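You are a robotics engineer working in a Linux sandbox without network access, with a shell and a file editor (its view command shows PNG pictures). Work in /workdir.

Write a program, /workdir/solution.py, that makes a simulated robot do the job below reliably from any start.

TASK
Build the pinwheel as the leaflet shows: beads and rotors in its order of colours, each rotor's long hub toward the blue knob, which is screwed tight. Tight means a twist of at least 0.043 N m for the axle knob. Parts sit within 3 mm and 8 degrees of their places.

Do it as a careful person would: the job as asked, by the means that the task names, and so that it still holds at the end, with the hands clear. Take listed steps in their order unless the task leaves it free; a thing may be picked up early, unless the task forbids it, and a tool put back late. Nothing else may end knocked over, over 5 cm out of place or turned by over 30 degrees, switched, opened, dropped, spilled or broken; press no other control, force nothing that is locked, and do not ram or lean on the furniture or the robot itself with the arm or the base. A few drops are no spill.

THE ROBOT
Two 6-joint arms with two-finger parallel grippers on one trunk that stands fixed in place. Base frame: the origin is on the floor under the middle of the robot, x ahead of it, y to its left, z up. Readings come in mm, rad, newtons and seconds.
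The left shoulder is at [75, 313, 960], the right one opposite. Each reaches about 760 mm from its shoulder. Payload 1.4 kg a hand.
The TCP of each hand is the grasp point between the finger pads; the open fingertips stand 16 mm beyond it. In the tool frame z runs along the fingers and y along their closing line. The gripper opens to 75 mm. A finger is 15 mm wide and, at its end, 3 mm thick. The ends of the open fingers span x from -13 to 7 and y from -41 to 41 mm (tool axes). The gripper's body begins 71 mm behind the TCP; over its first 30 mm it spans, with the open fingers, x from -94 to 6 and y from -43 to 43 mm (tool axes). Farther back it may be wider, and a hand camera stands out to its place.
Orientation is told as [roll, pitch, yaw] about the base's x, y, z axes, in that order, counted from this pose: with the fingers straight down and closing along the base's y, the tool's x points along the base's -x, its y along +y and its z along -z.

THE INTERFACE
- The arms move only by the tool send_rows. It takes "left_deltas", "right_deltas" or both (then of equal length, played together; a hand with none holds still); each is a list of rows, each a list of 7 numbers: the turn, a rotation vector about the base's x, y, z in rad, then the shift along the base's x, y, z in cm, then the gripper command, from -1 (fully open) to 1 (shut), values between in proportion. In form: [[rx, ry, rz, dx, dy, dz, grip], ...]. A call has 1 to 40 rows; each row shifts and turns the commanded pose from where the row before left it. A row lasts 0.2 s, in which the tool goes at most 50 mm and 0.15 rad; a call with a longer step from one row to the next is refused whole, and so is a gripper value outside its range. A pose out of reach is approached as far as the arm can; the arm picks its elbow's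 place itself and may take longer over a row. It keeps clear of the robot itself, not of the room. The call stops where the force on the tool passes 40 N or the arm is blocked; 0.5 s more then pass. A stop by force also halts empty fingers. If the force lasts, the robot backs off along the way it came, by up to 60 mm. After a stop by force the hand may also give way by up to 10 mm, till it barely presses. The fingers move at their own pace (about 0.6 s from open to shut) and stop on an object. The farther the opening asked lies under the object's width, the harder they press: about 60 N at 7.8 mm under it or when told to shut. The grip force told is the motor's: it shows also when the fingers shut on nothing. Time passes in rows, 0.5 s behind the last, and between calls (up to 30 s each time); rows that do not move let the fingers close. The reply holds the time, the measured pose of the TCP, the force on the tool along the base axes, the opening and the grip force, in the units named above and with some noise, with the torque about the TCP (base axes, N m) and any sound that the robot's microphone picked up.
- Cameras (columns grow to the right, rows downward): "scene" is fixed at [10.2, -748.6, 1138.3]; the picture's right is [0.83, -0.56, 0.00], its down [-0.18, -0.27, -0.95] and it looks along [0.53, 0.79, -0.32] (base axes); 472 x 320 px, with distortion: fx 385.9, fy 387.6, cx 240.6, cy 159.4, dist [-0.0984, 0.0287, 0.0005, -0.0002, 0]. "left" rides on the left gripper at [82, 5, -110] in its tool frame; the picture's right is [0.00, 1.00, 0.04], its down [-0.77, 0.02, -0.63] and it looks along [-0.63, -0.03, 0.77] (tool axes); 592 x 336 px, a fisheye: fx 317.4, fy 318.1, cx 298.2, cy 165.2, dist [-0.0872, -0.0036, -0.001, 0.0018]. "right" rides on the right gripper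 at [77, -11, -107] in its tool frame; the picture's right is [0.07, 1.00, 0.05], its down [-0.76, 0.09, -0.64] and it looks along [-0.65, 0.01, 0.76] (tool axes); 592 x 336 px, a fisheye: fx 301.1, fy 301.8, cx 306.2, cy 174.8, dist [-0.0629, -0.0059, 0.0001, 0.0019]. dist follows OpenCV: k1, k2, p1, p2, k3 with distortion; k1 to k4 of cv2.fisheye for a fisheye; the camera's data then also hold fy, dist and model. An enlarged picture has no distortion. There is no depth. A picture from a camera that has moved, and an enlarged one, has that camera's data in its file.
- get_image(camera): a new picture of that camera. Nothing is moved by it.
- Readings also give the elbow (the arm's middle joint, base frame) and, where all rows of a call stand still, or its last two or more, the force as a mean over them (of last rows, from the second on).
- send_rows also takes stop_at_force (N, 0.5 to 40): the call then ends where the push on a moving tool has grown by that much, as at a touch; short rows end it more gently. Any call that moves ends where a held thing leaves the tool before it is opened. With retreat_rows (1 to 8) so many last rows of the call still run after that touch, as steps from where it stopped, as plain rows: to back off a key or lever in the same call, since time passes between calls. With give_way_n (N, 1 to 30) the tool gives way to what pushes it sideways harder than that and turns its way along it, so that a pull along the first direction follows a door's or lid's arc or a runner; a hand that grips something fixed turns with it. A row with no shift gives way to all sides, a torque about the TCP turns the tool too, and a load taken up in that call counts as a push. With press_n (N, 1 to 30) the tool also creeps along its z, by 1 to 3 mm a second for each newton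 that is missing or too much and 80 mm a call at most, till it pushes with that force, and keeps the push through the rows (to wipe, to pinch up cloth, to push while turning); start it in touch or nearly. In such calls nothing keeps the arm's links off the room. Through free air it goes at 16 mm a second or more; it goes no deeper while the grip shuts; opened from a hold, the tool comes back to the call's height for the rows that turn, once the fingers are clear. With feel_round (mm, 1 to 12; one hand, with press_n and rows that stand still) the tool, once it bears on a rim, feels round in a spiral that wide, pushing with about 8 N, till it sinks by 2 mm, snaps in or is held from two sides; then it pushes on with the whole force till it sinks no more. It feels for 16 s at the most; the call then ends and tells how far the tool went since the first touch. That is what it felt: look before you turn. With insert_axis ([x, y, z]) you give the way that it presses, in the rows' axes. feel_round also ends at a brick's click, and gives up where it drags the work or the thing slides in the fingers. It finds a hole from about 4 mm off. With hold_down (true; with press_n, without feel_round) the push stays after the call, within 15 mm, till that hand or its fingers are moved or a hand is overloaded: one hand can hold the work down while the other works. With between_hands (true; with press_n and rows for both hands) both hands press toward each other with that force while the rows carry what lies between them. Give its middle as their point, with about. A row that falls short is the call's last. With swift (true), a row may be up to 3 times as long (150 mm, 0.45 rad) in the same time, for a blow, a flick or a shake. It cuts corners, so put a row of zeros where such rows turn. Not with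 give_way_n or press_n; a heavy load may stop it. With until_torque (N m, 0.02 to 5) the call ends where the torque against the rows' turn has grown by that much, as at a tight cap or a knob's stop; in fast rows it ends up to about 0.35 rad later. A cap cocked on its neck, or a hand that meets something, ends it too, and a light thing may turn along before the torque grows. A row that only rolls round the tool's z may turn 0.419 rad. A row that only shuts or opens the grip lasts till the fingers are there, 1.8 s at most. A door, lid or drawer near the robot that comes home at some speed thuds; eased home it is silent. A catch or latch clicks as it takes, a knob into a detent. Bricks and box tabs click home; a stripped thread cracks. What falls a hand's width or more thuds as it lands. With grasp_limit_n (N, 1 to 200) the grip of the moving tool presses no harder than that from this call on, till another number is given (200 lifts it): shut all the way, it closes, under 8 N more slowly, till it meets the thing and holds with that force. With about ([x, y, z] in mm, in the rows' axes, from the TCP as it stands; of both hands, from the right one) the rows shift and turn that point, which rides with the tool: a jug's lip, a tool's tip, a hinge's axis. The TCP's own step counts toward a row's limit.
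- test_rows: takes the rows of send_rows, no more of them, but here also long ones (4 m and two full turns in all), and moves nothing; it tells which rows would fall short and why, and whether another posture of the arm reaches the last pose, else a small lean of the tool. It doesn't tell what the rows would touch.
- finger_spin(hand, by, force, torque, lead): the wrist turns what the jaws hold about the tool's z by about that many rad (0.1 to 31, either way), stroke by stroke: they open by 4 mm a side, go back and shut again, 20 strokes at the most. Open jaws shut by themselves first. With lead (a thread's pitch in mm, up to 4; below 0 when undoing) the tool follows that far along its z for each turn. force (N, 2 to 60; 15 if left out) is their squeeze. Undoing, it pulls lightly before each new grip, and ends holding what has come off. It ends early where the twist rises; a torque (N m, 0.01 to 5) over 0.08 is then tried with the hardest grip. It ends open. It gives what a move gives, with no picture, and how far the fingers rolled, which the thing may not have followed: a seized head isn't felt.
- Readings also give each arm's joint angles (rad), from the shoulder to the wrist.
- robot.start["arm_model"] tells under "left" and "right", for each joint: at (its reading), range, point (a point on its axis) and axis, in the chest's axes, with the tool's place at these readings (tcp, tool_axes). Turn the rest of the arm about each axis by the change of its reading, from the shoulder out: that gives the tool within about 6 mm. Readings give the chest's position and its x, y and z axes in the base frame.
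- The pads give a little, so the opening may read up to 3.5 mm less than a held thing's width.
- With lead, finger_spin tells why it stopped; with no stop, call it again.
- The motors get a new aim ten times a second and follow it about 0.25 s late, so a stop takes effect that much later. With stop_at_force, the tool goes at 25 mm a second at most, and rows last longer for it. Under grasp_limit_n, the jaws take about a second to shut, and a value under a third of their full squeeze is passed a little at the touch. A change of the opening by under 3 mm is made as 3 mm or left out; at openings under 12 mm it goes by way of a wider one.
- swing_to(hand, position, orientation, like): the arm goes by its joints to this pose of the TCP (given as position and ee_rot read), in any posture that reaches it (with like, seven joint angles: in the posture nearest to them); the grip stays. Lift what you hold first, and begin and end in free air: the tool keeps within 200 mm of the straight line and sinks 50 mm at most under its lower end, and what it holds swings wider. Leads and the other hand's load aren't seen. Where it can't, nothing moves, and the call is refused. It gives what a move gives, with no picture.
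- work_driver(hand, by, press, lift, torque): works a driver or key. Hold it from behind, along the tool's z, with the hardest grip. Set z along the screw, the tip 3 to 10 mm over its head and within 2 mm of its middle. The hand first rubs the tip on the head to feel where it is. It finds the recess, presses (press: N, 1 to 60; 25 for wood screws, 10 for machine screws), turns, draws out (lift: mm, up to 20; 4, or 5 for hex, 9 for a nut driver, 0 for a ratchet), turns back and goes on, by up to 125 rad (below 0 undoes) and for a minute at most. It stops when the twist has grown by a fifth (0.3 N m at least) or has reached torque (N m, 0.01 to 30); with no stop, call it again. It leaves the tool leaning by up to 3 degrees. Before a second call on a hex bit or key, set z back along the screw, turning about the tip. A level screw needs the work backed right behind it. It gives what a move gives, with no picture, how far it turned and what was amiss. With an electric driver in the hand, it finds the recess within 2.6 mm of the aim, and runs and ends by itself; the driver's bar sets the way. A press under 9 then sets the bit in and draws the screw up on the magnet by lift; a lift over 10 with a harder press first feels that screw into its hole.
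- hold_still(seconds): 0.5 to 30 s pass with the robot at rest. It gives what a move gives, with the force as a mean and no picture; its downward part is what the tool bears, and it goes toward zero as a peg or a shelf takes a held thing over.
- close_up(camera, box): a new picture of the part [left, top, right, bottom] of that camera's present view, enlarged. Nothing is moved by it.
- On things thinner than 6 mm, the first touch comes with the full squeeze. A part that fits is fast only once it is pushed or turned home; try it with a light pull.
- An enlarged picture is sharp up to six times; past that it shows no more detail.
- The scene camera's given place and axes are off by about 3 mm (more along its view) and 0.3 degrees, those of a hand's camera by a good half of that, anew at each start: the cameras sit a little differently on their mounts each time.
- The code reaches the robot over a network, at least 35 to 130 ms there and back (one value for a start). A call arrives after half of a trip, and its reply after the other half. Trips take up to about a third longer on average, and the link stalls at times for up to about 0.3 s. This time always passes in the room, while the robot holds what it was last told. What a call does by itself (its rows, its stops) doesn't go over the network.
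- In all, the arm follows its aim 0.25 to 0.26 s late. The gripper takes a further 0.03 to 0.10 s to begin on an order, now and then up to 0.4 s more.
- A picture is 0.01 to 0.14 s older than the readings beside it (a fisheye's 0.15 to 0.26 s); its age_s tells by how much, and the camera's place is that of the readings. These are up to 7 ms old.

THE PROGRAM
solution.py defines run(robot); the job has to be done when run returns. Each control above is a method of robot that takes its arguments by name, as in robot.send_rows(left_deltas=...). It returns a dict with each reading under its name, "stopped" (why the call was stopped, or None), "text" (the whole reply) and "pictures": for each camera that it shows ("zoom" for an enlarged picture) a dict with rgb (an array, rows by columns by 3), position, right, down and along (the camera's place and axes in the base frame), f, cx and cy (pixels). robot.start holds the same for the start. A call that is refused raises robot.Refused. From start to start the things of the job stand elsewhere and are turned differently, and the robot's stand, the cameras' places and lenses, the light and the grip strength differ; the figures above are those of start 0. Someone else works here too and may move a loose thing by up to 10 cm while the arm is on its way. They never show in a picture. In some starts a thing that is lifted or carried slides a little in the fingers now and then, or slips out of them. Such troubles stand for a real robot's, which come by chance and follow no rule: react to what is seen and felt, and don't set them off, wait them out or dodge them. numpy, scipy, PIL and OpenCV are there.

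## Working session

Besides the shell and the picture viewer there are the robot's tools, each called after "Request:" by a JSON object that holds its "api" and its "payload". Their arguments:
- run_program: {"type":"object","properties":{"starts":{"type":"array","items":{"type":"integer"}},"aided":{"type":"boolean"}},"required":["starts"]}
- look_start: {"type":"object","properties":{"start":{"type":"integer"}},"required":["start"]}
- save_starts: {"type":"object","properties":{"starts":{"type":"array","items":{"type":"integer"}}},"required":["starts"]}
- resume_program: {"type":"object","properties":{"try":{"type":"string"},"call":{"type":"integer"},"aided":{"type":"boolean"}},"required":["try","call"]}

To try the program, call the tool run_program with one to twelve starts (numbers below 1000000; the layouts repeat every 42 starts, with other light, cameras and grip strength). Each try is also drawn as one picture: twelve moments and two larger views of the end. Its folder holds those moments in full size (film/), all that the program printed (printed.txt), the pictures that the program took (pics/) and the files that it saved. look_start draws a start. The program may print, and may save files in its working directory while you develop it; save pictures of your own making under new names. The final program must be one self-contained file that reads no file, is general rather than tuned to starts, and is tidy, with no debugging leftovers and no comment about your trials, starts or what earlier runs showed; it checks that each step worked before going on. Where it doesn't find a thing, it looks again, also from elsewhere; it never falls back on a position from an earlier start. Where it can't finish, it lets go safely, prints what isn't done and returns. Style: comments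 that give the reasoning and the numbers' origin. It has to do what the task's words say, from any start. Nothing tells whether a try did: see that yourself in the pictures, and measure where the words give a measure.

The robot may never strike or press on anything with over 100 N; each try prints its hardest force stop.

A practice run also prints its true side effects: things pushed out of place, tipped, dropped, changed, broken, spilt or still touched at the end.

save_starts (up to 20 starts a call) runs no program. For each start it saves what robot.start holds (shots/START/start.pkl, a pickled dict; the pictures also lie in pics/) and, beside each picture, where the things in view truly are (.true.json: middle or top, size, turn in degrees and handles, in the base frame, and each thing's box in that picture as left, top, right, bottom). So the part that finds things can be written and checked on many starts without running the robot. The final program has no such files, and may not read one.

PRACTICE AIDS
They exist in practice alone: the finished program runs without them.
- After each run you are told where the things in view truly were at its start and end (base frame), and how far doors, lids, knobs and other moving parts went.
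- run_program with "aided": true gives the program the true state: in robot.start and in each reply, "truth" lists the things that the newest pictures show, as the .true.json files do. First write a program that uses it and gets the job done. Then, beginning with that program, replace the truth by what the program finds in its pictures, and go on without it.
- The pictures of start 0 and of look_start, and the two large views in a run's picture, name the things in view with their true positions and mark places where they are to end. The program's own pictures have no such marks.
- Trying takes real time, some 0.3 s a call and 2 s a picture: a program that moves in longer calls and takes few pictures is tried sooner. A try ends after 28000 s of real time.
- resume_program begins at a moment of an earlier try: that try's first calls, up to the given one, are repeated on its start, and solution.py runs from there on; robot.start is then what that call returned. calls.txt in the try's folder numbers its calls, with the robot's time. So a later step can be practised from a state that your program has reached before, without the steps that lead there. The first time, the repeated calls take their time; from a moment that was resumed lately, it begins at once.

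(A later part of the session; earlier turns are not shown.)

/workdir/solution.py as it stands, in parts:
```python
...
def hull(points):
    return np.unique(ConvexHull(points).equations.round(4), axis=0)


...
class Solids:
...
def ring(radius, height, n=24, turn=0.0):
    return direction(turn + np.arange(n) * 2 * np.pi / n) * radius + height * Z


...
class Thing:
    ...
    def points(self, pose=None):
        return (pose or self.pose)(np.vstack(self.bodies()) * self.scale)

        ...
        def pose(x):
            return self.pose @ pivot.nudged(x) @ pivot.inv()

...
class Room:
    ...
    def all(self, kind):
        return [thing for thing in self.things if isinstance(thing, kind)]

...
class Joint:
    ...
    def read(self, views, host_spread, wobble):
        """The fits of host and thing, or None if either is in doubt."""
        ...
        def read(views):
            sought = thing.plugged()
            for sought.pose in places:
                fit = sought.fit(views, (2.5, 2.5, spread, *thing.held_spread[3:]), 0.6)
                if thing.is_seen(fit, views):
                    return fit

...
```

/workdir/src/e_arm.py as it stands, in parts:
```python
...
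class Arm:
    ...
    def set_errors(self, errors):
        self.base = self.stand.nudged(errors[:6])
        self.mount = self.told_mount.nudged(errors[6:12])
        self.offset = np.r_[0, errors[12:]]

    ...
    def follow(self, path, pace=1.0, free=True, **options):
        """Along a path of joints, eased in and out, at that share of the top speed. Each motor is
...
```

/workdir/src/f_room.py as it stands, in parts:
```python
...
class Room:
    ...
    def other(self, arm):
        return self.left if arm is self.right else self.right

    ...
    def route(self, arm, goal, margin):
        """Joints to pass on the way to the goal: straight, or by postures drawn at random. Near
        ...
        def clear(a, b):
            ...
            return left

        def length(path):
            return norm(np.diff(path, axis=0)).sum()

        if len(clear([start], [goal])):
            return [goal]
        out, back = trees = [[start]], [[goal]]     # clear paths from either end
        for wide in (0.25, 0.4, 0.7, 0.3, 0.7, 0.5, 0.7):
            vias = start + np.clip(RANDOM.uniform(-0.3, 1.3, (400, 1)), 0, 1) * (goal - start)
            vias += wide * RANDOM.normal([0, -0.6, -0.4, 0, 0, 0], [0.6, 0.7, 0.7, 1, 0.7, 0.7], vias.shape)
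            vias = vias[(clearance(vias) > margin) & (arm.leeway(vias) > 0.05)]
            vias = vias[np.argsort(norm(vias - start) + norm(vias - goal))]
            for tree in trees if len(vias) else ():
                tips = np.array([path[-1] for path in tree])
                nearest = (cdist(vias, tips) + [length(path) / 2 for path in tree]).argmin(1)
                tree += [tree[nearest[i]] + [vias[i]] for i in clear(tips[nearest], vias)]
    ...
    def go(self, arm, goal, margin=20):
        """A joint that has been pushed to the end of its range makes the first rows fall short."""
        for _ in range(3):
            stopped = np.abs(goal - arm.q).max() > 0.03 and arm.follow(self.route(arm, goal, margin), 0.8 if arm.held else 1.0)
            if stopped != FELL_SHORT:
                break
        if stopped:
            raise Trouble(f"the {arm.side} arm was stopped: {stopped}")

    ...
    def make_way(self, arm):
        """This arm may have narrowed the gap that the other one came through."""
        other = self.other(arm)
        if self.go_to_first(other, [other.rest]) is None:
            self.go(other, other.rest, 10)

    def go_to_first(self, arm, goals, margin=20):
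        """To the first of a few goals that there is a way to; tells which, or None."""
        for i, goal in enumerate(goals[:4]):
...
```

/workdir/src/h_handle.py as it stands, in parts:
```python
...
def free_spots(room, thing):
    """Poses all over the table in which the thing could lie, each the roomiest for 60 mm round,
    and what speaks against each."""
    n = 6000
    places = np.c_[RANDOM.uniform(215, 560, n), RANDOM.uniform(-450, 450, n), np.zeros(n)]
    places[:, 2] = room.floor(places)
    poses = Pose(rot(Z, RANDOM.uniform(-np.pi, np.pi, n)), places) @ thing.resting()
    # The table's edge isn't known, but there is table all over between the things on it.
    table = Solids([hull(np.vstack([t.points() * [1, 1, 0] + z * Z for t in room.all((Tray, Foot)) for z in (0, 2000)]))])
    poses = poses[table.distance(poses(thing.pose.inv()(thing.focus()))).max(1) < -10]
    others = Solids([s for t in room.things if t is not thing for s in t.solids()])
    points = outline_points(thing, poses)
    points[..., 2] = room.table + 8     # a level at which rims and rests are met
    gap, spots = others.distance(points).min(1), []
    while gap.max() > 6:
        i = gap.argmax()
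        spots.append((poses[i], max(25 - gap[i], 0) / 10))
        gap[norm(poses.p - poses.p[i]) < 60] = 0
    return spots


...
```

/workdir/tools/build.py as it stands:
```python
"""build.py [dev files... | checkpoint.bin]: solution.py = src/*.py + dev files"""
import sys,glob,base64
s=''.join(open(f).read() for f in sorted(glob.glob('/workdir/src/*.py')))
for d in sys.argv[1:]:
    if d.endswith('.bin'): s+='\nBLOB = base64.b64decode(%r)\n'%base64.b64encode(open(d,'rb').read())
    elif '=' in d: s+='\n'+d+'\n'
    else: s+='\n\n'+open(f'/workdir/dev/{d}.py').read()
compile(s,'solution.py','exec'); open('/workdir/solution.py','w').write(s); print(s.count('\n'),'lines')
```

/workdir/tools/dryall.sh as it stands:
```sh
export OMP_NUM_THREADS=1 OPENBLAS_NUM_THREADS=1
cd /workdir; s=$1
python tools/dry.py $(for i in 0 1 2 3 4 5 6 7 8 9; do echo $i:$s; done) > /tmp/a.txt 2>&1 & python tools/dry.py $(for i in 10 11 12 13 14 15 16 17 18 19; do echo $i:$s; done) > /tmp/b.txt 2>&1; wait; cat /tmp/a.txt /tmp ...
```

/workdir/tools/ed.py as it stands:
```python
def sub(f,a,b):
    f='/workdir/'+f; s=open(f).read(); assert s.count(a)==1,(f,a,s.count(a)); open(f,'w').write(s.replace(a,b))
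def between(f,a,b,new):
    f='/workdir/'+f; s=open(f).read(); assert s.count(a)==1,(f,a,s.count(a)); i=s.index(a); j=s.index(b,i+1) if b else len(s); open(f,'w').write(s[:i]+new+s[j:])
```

View /tmp/m.jpg

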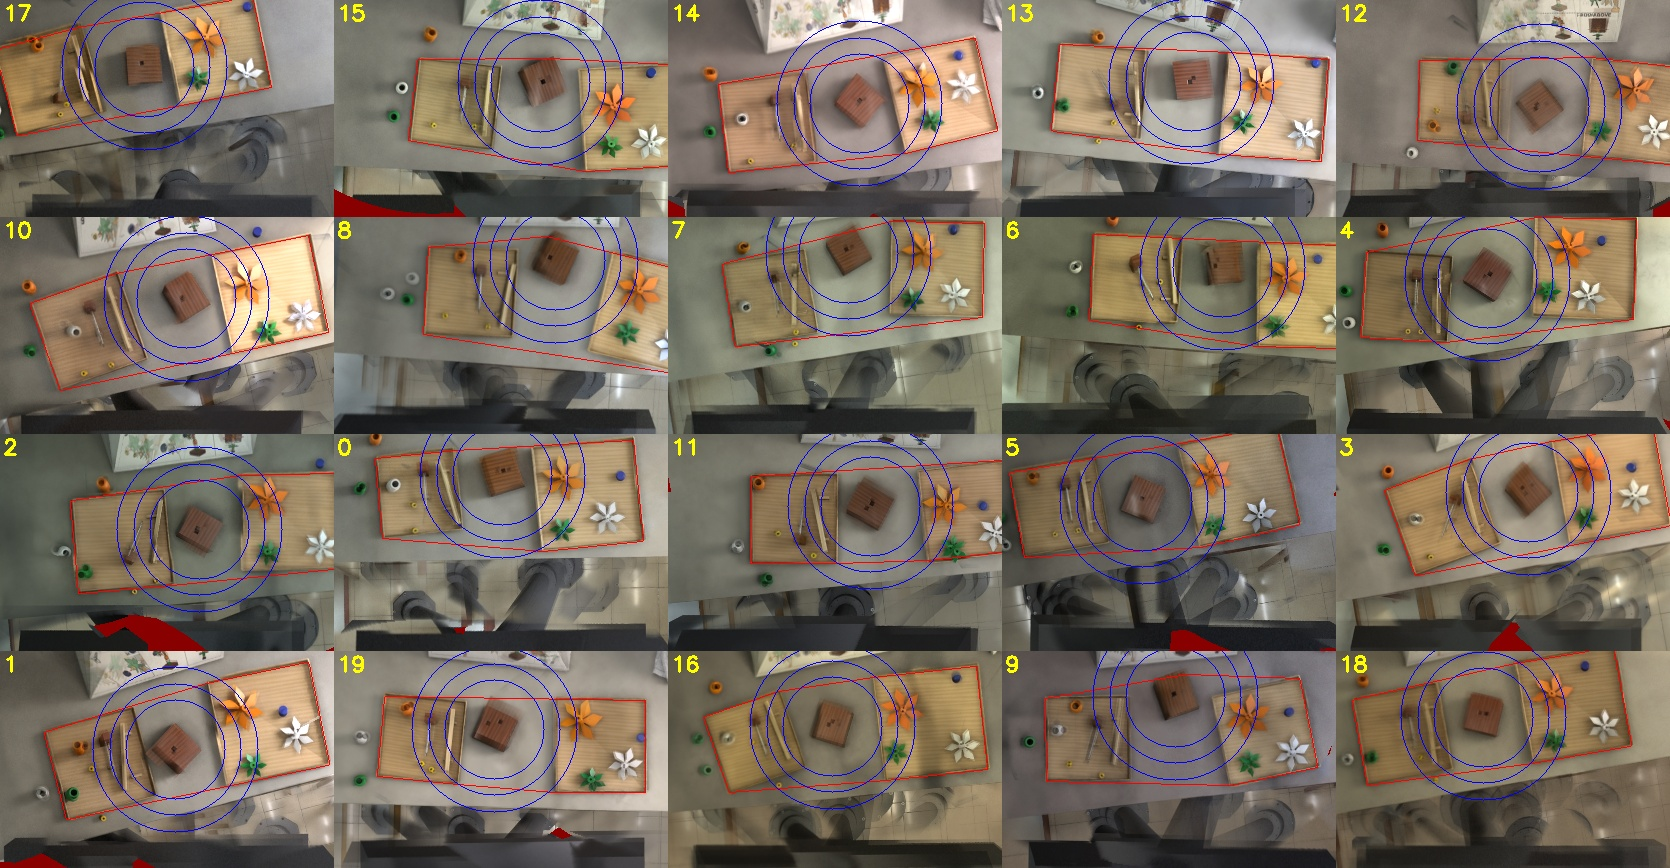

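```bash
cd /workdir; cat > /tmp/e13.py <<'E'
exec(open('/workdir/tools/ed.py').read())
sub('src/h_handle.py',"""    # The table's edge isn't known, but there is table all over between the things on it.
    table = Solids([hull(np.vstack([t.points() * [1, 1, 0] + z * Z for t in room.all((Tray, Foot)) for z in (0, 2000)]))])
""","""    # The table's edge isn't known, but there is table between the trays and for 160 mm round the foot.
    sure = np.vstack([room.built[0].pose(ring(160, 0))] + [tray.points() for tray in room.all(Tray)])
    table = Solids([hull(np.vstack([sure - 500 * Z, sure + 500 * Z]))])
""")
E
python /tmp/e13.py; export OMP_NUM_THREADS=1 OPENBLAS_NUM_THREADS=1; (python tools/dry.py 17:5 17:4 17:0 5:0 > /tmp/a.txt 2>&1 & python tools/dry.py 13:0 2:0 4:3 7:2 > /tmp/b.txt 2>&1; wait); cut -c1-220 /tmp/a.txt /tmp/b.txt; python tools/build.py hooks full; python -c "import ast;ast.parse(open('solution.py').read())"
```

```text
no grip suits the brown block; starting that step afresh
17 5 [532. -12.] ok 34s |sti l1.2 l2.1 |bea l3.0 |bea l3.0 |bea l3.0 |blo AGAIN l1.7 l3.8 |spa l3.0 |rot r1.8 l3.4 |rot r0.8 l2.4 |rot l3.3 |spa l4.0 |kno r2.9 l2.9 arc -45 75
17 4 [555.  -5.] ok 36s |sti l1.5 l2.1 |bea l2.9 |bea l3.0 |bea l2.8 |blo l2.1 r2.9 |spa l1.1 r2.9 |rot r5.1 |rot r2.4 |rot r2.5 |spa l1.2 r4.1 |kno r7.6 r2.7 arc -65 85
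NOWAY ['complete', 'put_on', 'make_way', 'go'] right [  66.   62.   78.  -39.  -77. -105.] [-16.   0.  86.  74.   0.   0.] [15. 50.] other [-32.  32.  78.  41.  20. -32.]
17 0 [503.  67.] ok 33s |sti l2.8 |bea l2.3 |bea l2.4 x x |bea l2.6 |blo l3.2 |spa r5.1 |rot r2.8 |rot r2.5 |rot r2.5 |spa l1.1 r4.1 |kno r5.8 arc -35 59
5 0 [485.  85.] ok 38s |sti l3.2 |bea l2.2 |bea l2.5 |bea l2.3 |blo l0.9 r3.2 |spa l1.0 r2.8 |rot r2.8 |rot r2.2 |rot r2.2 |spa l1.2 r3.8 |kno r3.4 r2.6 arc -59 85
13 0 [459. -72.] ok 36s |sti l2.1 |bea l3.3 |bea l2.9 |bea l3.6 |blo l0.9 r2.3 |spa l3.6 |rot r3.0 |rot r2.9 |rot r2.9 |spa l3.1 r4.4 |kno r1.5 r3.5 arc -50 70
the blue knob has turned too far in the fingers; starting that step afresh
2 0 [418. -98.] ok 33s |sti r1.8 |bea l3.1 |bea l2.8 |bea r2.3 |blo r3.4 |spa r12.8 r2.9 |rot r2.4 |rot r2.3 |rot r2.4 |spa r5.5 |kno r7.3 r4.8 arc -29 55
NOWAY ['enter', 'go_on', 'make_way', 'go'] right [  62.   53.   79.  -17.  -65. -107.] [-17.   0.  86.  74.   0.   0.] [27. 60.] other [-36.  38.  62.  55.  34. -51.]
NOWAY ['leave', 'inspect', 'make_way', 'go'] right [  62.   53.   79.  -17.  -65. -107.] [-17.   0.  86.  74.   0.   0.] [21. 60.] other [-38.  36.  59.  62.  35. -53.]
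no clear way for the right arm; starting that step afresh
4 3 [512.  62.] ok 45s |sti l2.2 |bea l2.7 |bea l2.8 |bea l2.5 |blo l2.9 x x x AGAIN l2.9 |spa l3.1 |rot r0.8 l2.4 |rot l4.2 |rot l3.3 |spa l4.0 |kno r1.2 l3.0 arc -50 70
NOWAY ['complete', 'put_on', 'make_way', 'go'] left [-65.  52.  60.  16.  67. -86.] [17.  0. 86. 74.  0.  0.] [23. 66.] other [ 34.  29.  84.  33. -25.  31.]
NOWAY ['leave', 'inspect', 'make_way', 'go'] left [-65.  52.  60.  16.  67. -86.] [17.  0. 86. 74.  0.  0.] [33. 66.] other [ 35.  28.  76.  41. -25.  31.]
no clear way for the left arm; starting that step afresh
NOWAY ['pick', 'pick', 'make_way', 'go'] left [-65.  52.  60.  16.  67. -86.] [17.  0. 86. 74.  0.  0.] [33. 66.] other [ 35.  28.  76.  41. -25.  31.]
no clear way for the left arm; starting that step afresh
NOWAY ['mount', 'join', 'complete', 'go'] right [ 13.  49.  69.  55.  31. 100.] [ 14.  37.  66.  65.  29. 112.] [ 1. 25.] other [17. -0. 86. 74. -0.  0.]
7 2 [499. -40.] ok 48s |sti l1.6 |bea l3.2 |bea r2.7 x x AGAIN x AGAIN x r3.9 |bea r5.1 |blo r3.3 |spa l7.8 r3.0 |rot r2.4 |rot r2.4 |rot r2.5 |spa r14.6 r3.9 |kno r3.1 arc -35 65
2383 lines
```

```bash
cd /workdir; grep -n "sure = " src/h_handle.py | cut -c1-60; sed -n 60,200p src/e_arm.py
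```

```text
60:    sure = np.vstack([room.built[0].pose(ring(160, 0))] +
        load[..., j + 1] = sum(dot(np.cross(at - point, -9.81e-3 * mass * Z), axis) for mass, at in masses[j:])
    return SAG * load


def rod(a, b, radius, n):
    return np.c_[np.linspace(a, b, n), np.linspace(*np.broadcast_to(radius, 2), n)]


class Arm:
    """One arm. Poses and joints are true ones, as far as the calibration knows them, unless
    they are called read or aimed: those are in the robot's own, uncorrected terms."""

    def __init__(self, robot, side):
        start, model = robot.start, robot.start["arm_model"][side]
        chest = Pose(np.transpose(start["chest axes"]), start["chest position"])
        self.robot, self.side = robot, side
        self.stand = Pose(p=chest(model["point"][0]))
        self.outward = np.sign(self.stand.p[1])
        self.rest = np.array([0, 0, 1.5, 1.3, 0, 0])    # hand high over the table's edge
        self.lens = View(start["pictures"][side])
        tool = chest @ Pose(rot(rotvec(np.transpose(model["tool_axes"]))), model["tcp"])
        self.told_mount = tool.inv() @ self.lens.told
        self.read = self.aim = joints_for(self.stand.inv() @ tool)
        self.slack = np.zeros(6)    # on which side of its play each gear lies, -1 to 1
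        self.bias = np.zeros(6)     # what the motors lack on top of LAG
        self.load = np.zeros(6)     # the joints' torques in a push, N m
        self.opening = self.width = start[side + "_gripper_width"]
        self.held = self.grasp = None   # the thing in the fingers, and its pose in the tool's frame
        self.set_errors(np.zeros(17))

    def set_errors(self, errors):
        self.base = self.stand.nudged(errors[:6])
        self.mount = self.told_mount.nudged(errors[6:12])
        self.offset = np.r_[0, errors[12:]]

    def true(self, read, slack):
        return read + self.offset + sag(read) - PLAY * slack

    def tool(self, q):
        return self.base @ links(q)[3]

    def joints(self, tool):
        return joints_for(self.base.inv() @ tool)

    def levers(self, q, point):
        """How a point of the tool's frame moves with each joint, mm per rad."""
        moved = self.tool(q + 1e-4 * np.eye(7, 6, -1))(point)
        return (moved[1:] - moved[0]) / 1e-4

    def leeway(self, q):
        """How far the joint nearest to an end of its range is from it."""
        return np.minimum(q - self.offset - LOW, HIGH - q + self.offset).min(-1)

    q = property(lambda self: self.true(self.read, self.slack) - SAG * self.load)
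    pose = property(lambda self: self.tool(self.q))

    # ------------------------------------------------------------ its body

    def balls(self, q, width, load=None):
        """Balls (x, y, z, radius) that cover the arm; load is points that ride with the tool."""
        upper, fore, knuckle, tool = (self.base @ link for link in links(q))
        finger = np.vstack([rod((4.5, 1.7, 14), (-5, 1.7, 14), 2, 4), rod((3.5, 2.7, 7), (-10, 2.7, 7), 3, 4),
                            rod((2, 4.5, -3), (-17, 4.5, -3), 5, 3), rod((0, 7, -18), (-29, 7, -18), 8, 3),
                            rod((-2, 11, -36), (-44, 11, -36), 12, 3), rod((-4, 14, -60), (-82, 14, -60), 15, 5)])
        finger[:, 1] += width / 2
        plate = np.c_[corners((-76, -36, -80), (-12, 36, -80))[::2], np.full(4, 22)]
        plate = np.vstack([plate, rod((-80, 0, -80), (-8, 0, -80), 17, 2)])
        hand = np.vstack([finger, finger * [1, -1, 1, 1], plate, rod((-44, 0, -102), (-44, 0, -170), (42, 36), 3),
                          rod((0, 0, -118), self.mount.p - 8 * self.mount.z, (12, 20), 5)]
                         + ([] if load is None else [np.c_[load, np.zeros(len(load))]]))
        parts = ((tool, hand), (knuckle, np.array([(0, 0, 0, 48), (40, 0, 45, 38), (74, 0, 60, 42)])),
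                 (fore, np.vstack([(0, 0, 0, 55), rod((50, 0, 58), (200, 0, 60), 40, 4)])),
                 (upper, rod((0, 0, 150), (0, 0, 210), 45, 2)))
        return np.concatenate([frame(b[:, :3]) for frame, b in parts], -2), np.concatenate([b[:, 3] for _, b in parts])

    def screens(self, tool):
        """The fingers and the hand, as solids that block a view."""
        finger = FINGER + Y * self.width / 2
        bodies = finger, finger * [1, -1, 1], corners((-94, -45, -85), (6, 45, -66)), drum(30, -190, -85) - 44 * X
        return [hull(tool(body)) for body in bodies]

    # ------------------------------------------------------------ moving

    def take(self, reply):
        tool = Pose(Rotation.from_euler("xyz", reply[self.side + "_ee_rot"]).as_matrix() @ rot(Y, np.pi),
                    reply[self.side + "_position"])
        read = joints_for(self.stand.inv() @ tool)
        self.slack = np.clip(self.slack + (read - self.read) / 0.004, -1, 1)
        self.read, self.width = read, reply[self.side + "_gripper_width"]
        self.moment, self.posture = np.array(reply[self.side + "_moment"]), list(reply[self.side + "_joint angles"])
        if self.held:
            self.held.pose = self.pose @ self.grasp

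    def free_joints(self):
        """Rows don't move an arm that has been pushed past the end of a joint's range; a swing does."""
        self.aim = np.clip(self.aim, LOW + 0.01, HIGH - 0.01)
        tool = self.stand @ links(self.aim)[3]
        angles = Rotation.from_matrix(tool.R @ rot(Y, np.pi)).as_euler("xyz")
        self.take(self.robot.swing_to(hand=self.side, position=tool.p.tolist(), orientation=angles.tolist(), like=self.posture))

    def send(self, aims, **options):
        """One row for each set of aimed joints. Tells why the robot stopped, if it did."""
        if np.maximum(LOW - self.aim, self.aim - HIGH).max() > 0.01:
            self.free_joints()
        poses = links(np.vstack([self.aim, np.clip(aims, LOW, HIGH)]))[3]
        poses.p = poses.p.round(1)  # the robot rounds each shift so, and the errors would add up
        steps = poses[:-1].step_to(poses[1:])
        rows = np.c_[steps[:, 3:], steps[:, :3] / 10, np.full(len(steps), np.clip(1 - self.opening / 37.5, -1, 1))]
        for i in range(0, len(rows), 40):
            reply = self.robot.send_rows(**{self.side + "_deltas": rows[i:i + 40].tolist()}, **options)
            self.take(reply)
            stopped = reply["stopped"] or (FELL_SHORT if "out of reach" in reply["text"] else None)
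            # After either the robot aims at where it is.
            self.aim = self.read if stopped else np.clip(aims[:i + 40][-1], LOW, HIGH)
            if self.held and self.width < self.held.width - 7:
                thing, self.held = self.held, None
                raise Lost(f"the {thing} slipped out of the fingers")
            if stopped:
                return stopped

    def follow(self, path, pace=1.0, free=True, **options):
        """Along a path of joints, eased in and out, at that share of the top speed. Each motor is
        aimed ahead by its friction; free moves tell how well that worked."""
        path = np.vstack([self.q, path])
        path = np.vstack([np.linspace(a, b, 12, endpoint=False) for a, b in zip(path, path[1:])] + [path[-1]])
        tool = links(path)[3]
        steps = tool[:-1].step_to(tool[1:])
        rows = np.max([norm(steps[:, :3]) / 36, norm(steps[:, 3:]) / 0.1, np.abs(np.diff(path, axis=0)).max(1) / 0.1], 0)
        time = np.r_[0, np.cumsum(rows + 1e-9)] / pace
        speed = np.r_[0.3, 0.7, np.ones(int(time[-1]) - 1), 0.7, 0.3] if time[-1] > 2 else np.ones(int(time[-1]) + 1)
        at = np.r_[0, np.cumsum(speed)] / speed.sum() * time[-1]
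        path = np.transpose([np.interp(at, time, joint) for joint in path.T])
        wanted = path - self.offset - sag(path - self.offset)
        aims, way, slack = [], np.zeros(6), self.slack
        for before, after in zip(wanted, wanted[1:]):
            way = np.clip(way + (after - before) / 0.002, -1, 1)
            slack = np.clip(slack + (after - before) / (0.004 - PLAY), -1, 1)
            aims.append(after + PLAY * slack + LAG * way + self.bias)
        self.load = np.zeros(6)
        stopped = self.send(self.eased(aims), **options)
        if free and not stopped:
```

```bash
cd /workdir; cat > /tmp/e14.py <<'E'
exec(open('/workdir/tools/ed.py').read())
f='src/f_room.py'
sub('src/e_arm.py',"        self.set_errors(np.zeros(17))\n","        self.trail = []             # the last postures that it has passed\n        self.set_errors(np.zeros(17))\n")
sub(f,"""        for wide in (0.25,""","""        for via in arm.trail[::-1]:                 # the way that it came in by may be the only way out
            out += [out[-1] + [via] for _ in clear(out[-1][-1:], [via])]
        for wide in (0.25,""")
sub(f,"""            stopped = np.abs(goal - arm.q).max() > 0.03 and arm.follow(self.route(arm, goal, margin), 0.8 if arm.held else 1.0)
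""","""            if np.abs(goal - arm.q).max() < 0.03:
                return
            path = self.route(arm, goal, margin)
            arm.trail = arm.trail[-10:] + path
            stopped = arm.follow(path, 0.8 if arm.held else 1.0)
""")
sub(f,"""        if self.go_to_first(other, [other.rest]) is None:
            self.go(other, other.rest, 10)
""","""        if self.go_to_first(other, [other.rest]) is None:
            if not arm.held:
                self.go_to_first(arm, [arm.rest], 10)
            self.go(other, other.rest, 7)
""")
E
python /tmp/e14.py; export OMP_NUM_THREADS=1 OPENBLAS_NUM_THREADS=1; (python tools/dry.py 17:0 4:3 > /tmp/a.txt 2>&1 & python tools/dry.py 7:2 > /tmp/b.txt 2>&1; wait); cut -c1-220 /tmp/a.txt /tmp/b.txt
```

```text
NOWAY ['complete', 'put_on', 'make_way', 'go'] right [  66.   62.   78.  -39.  -77. -105.] [-16.   0.  86.  74.   0.   0.] [15. 50.] other [-32.  32.  78.  41.  20. -32.]
17 0 [503.  67.] ok 36s |sti l2.8 |bea l2.3 |bea l2.4 x |bea l2.5 |blo l3.8 |spa r4.9 |rot r2.6 |rot r2.5 |rot r2.4 |spa l1.1 r4.0 |kno r6.5 arc -35 59
4 3 [512.  62.] ok 36s |sti l2.2 |bea l2.7 |bea l2.8 |bea l2.5 |blo l2.9 |spa l1.3 r3.0 |rot r3.1 |rot r2.5 |rot r2.7 |spa l1.3 r4.2 |kno r3.1 arc -75 90
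7 2 [499. -40.] ok 41s |sti l1.6 |bea l3.2 |bea r2.7 x |bea r5.3 x |blo r3.0 |spa l7.8 r3.0 |rot r2.4 |rot r2.4 |rot r2.5 |spa r14.6 r3.9 |kno r3.1 arc -35 65
```

```bash
cd /workdir; python tools/build.py hooks full; rm -f /tmp/drydone; (nohup bash -c "bash tools/dryall.sh 6; bash tools/dryall.sh 7; touch /tmp/drydone" >/dev/null 2>&1 &)
```

```text
2392 lines
```

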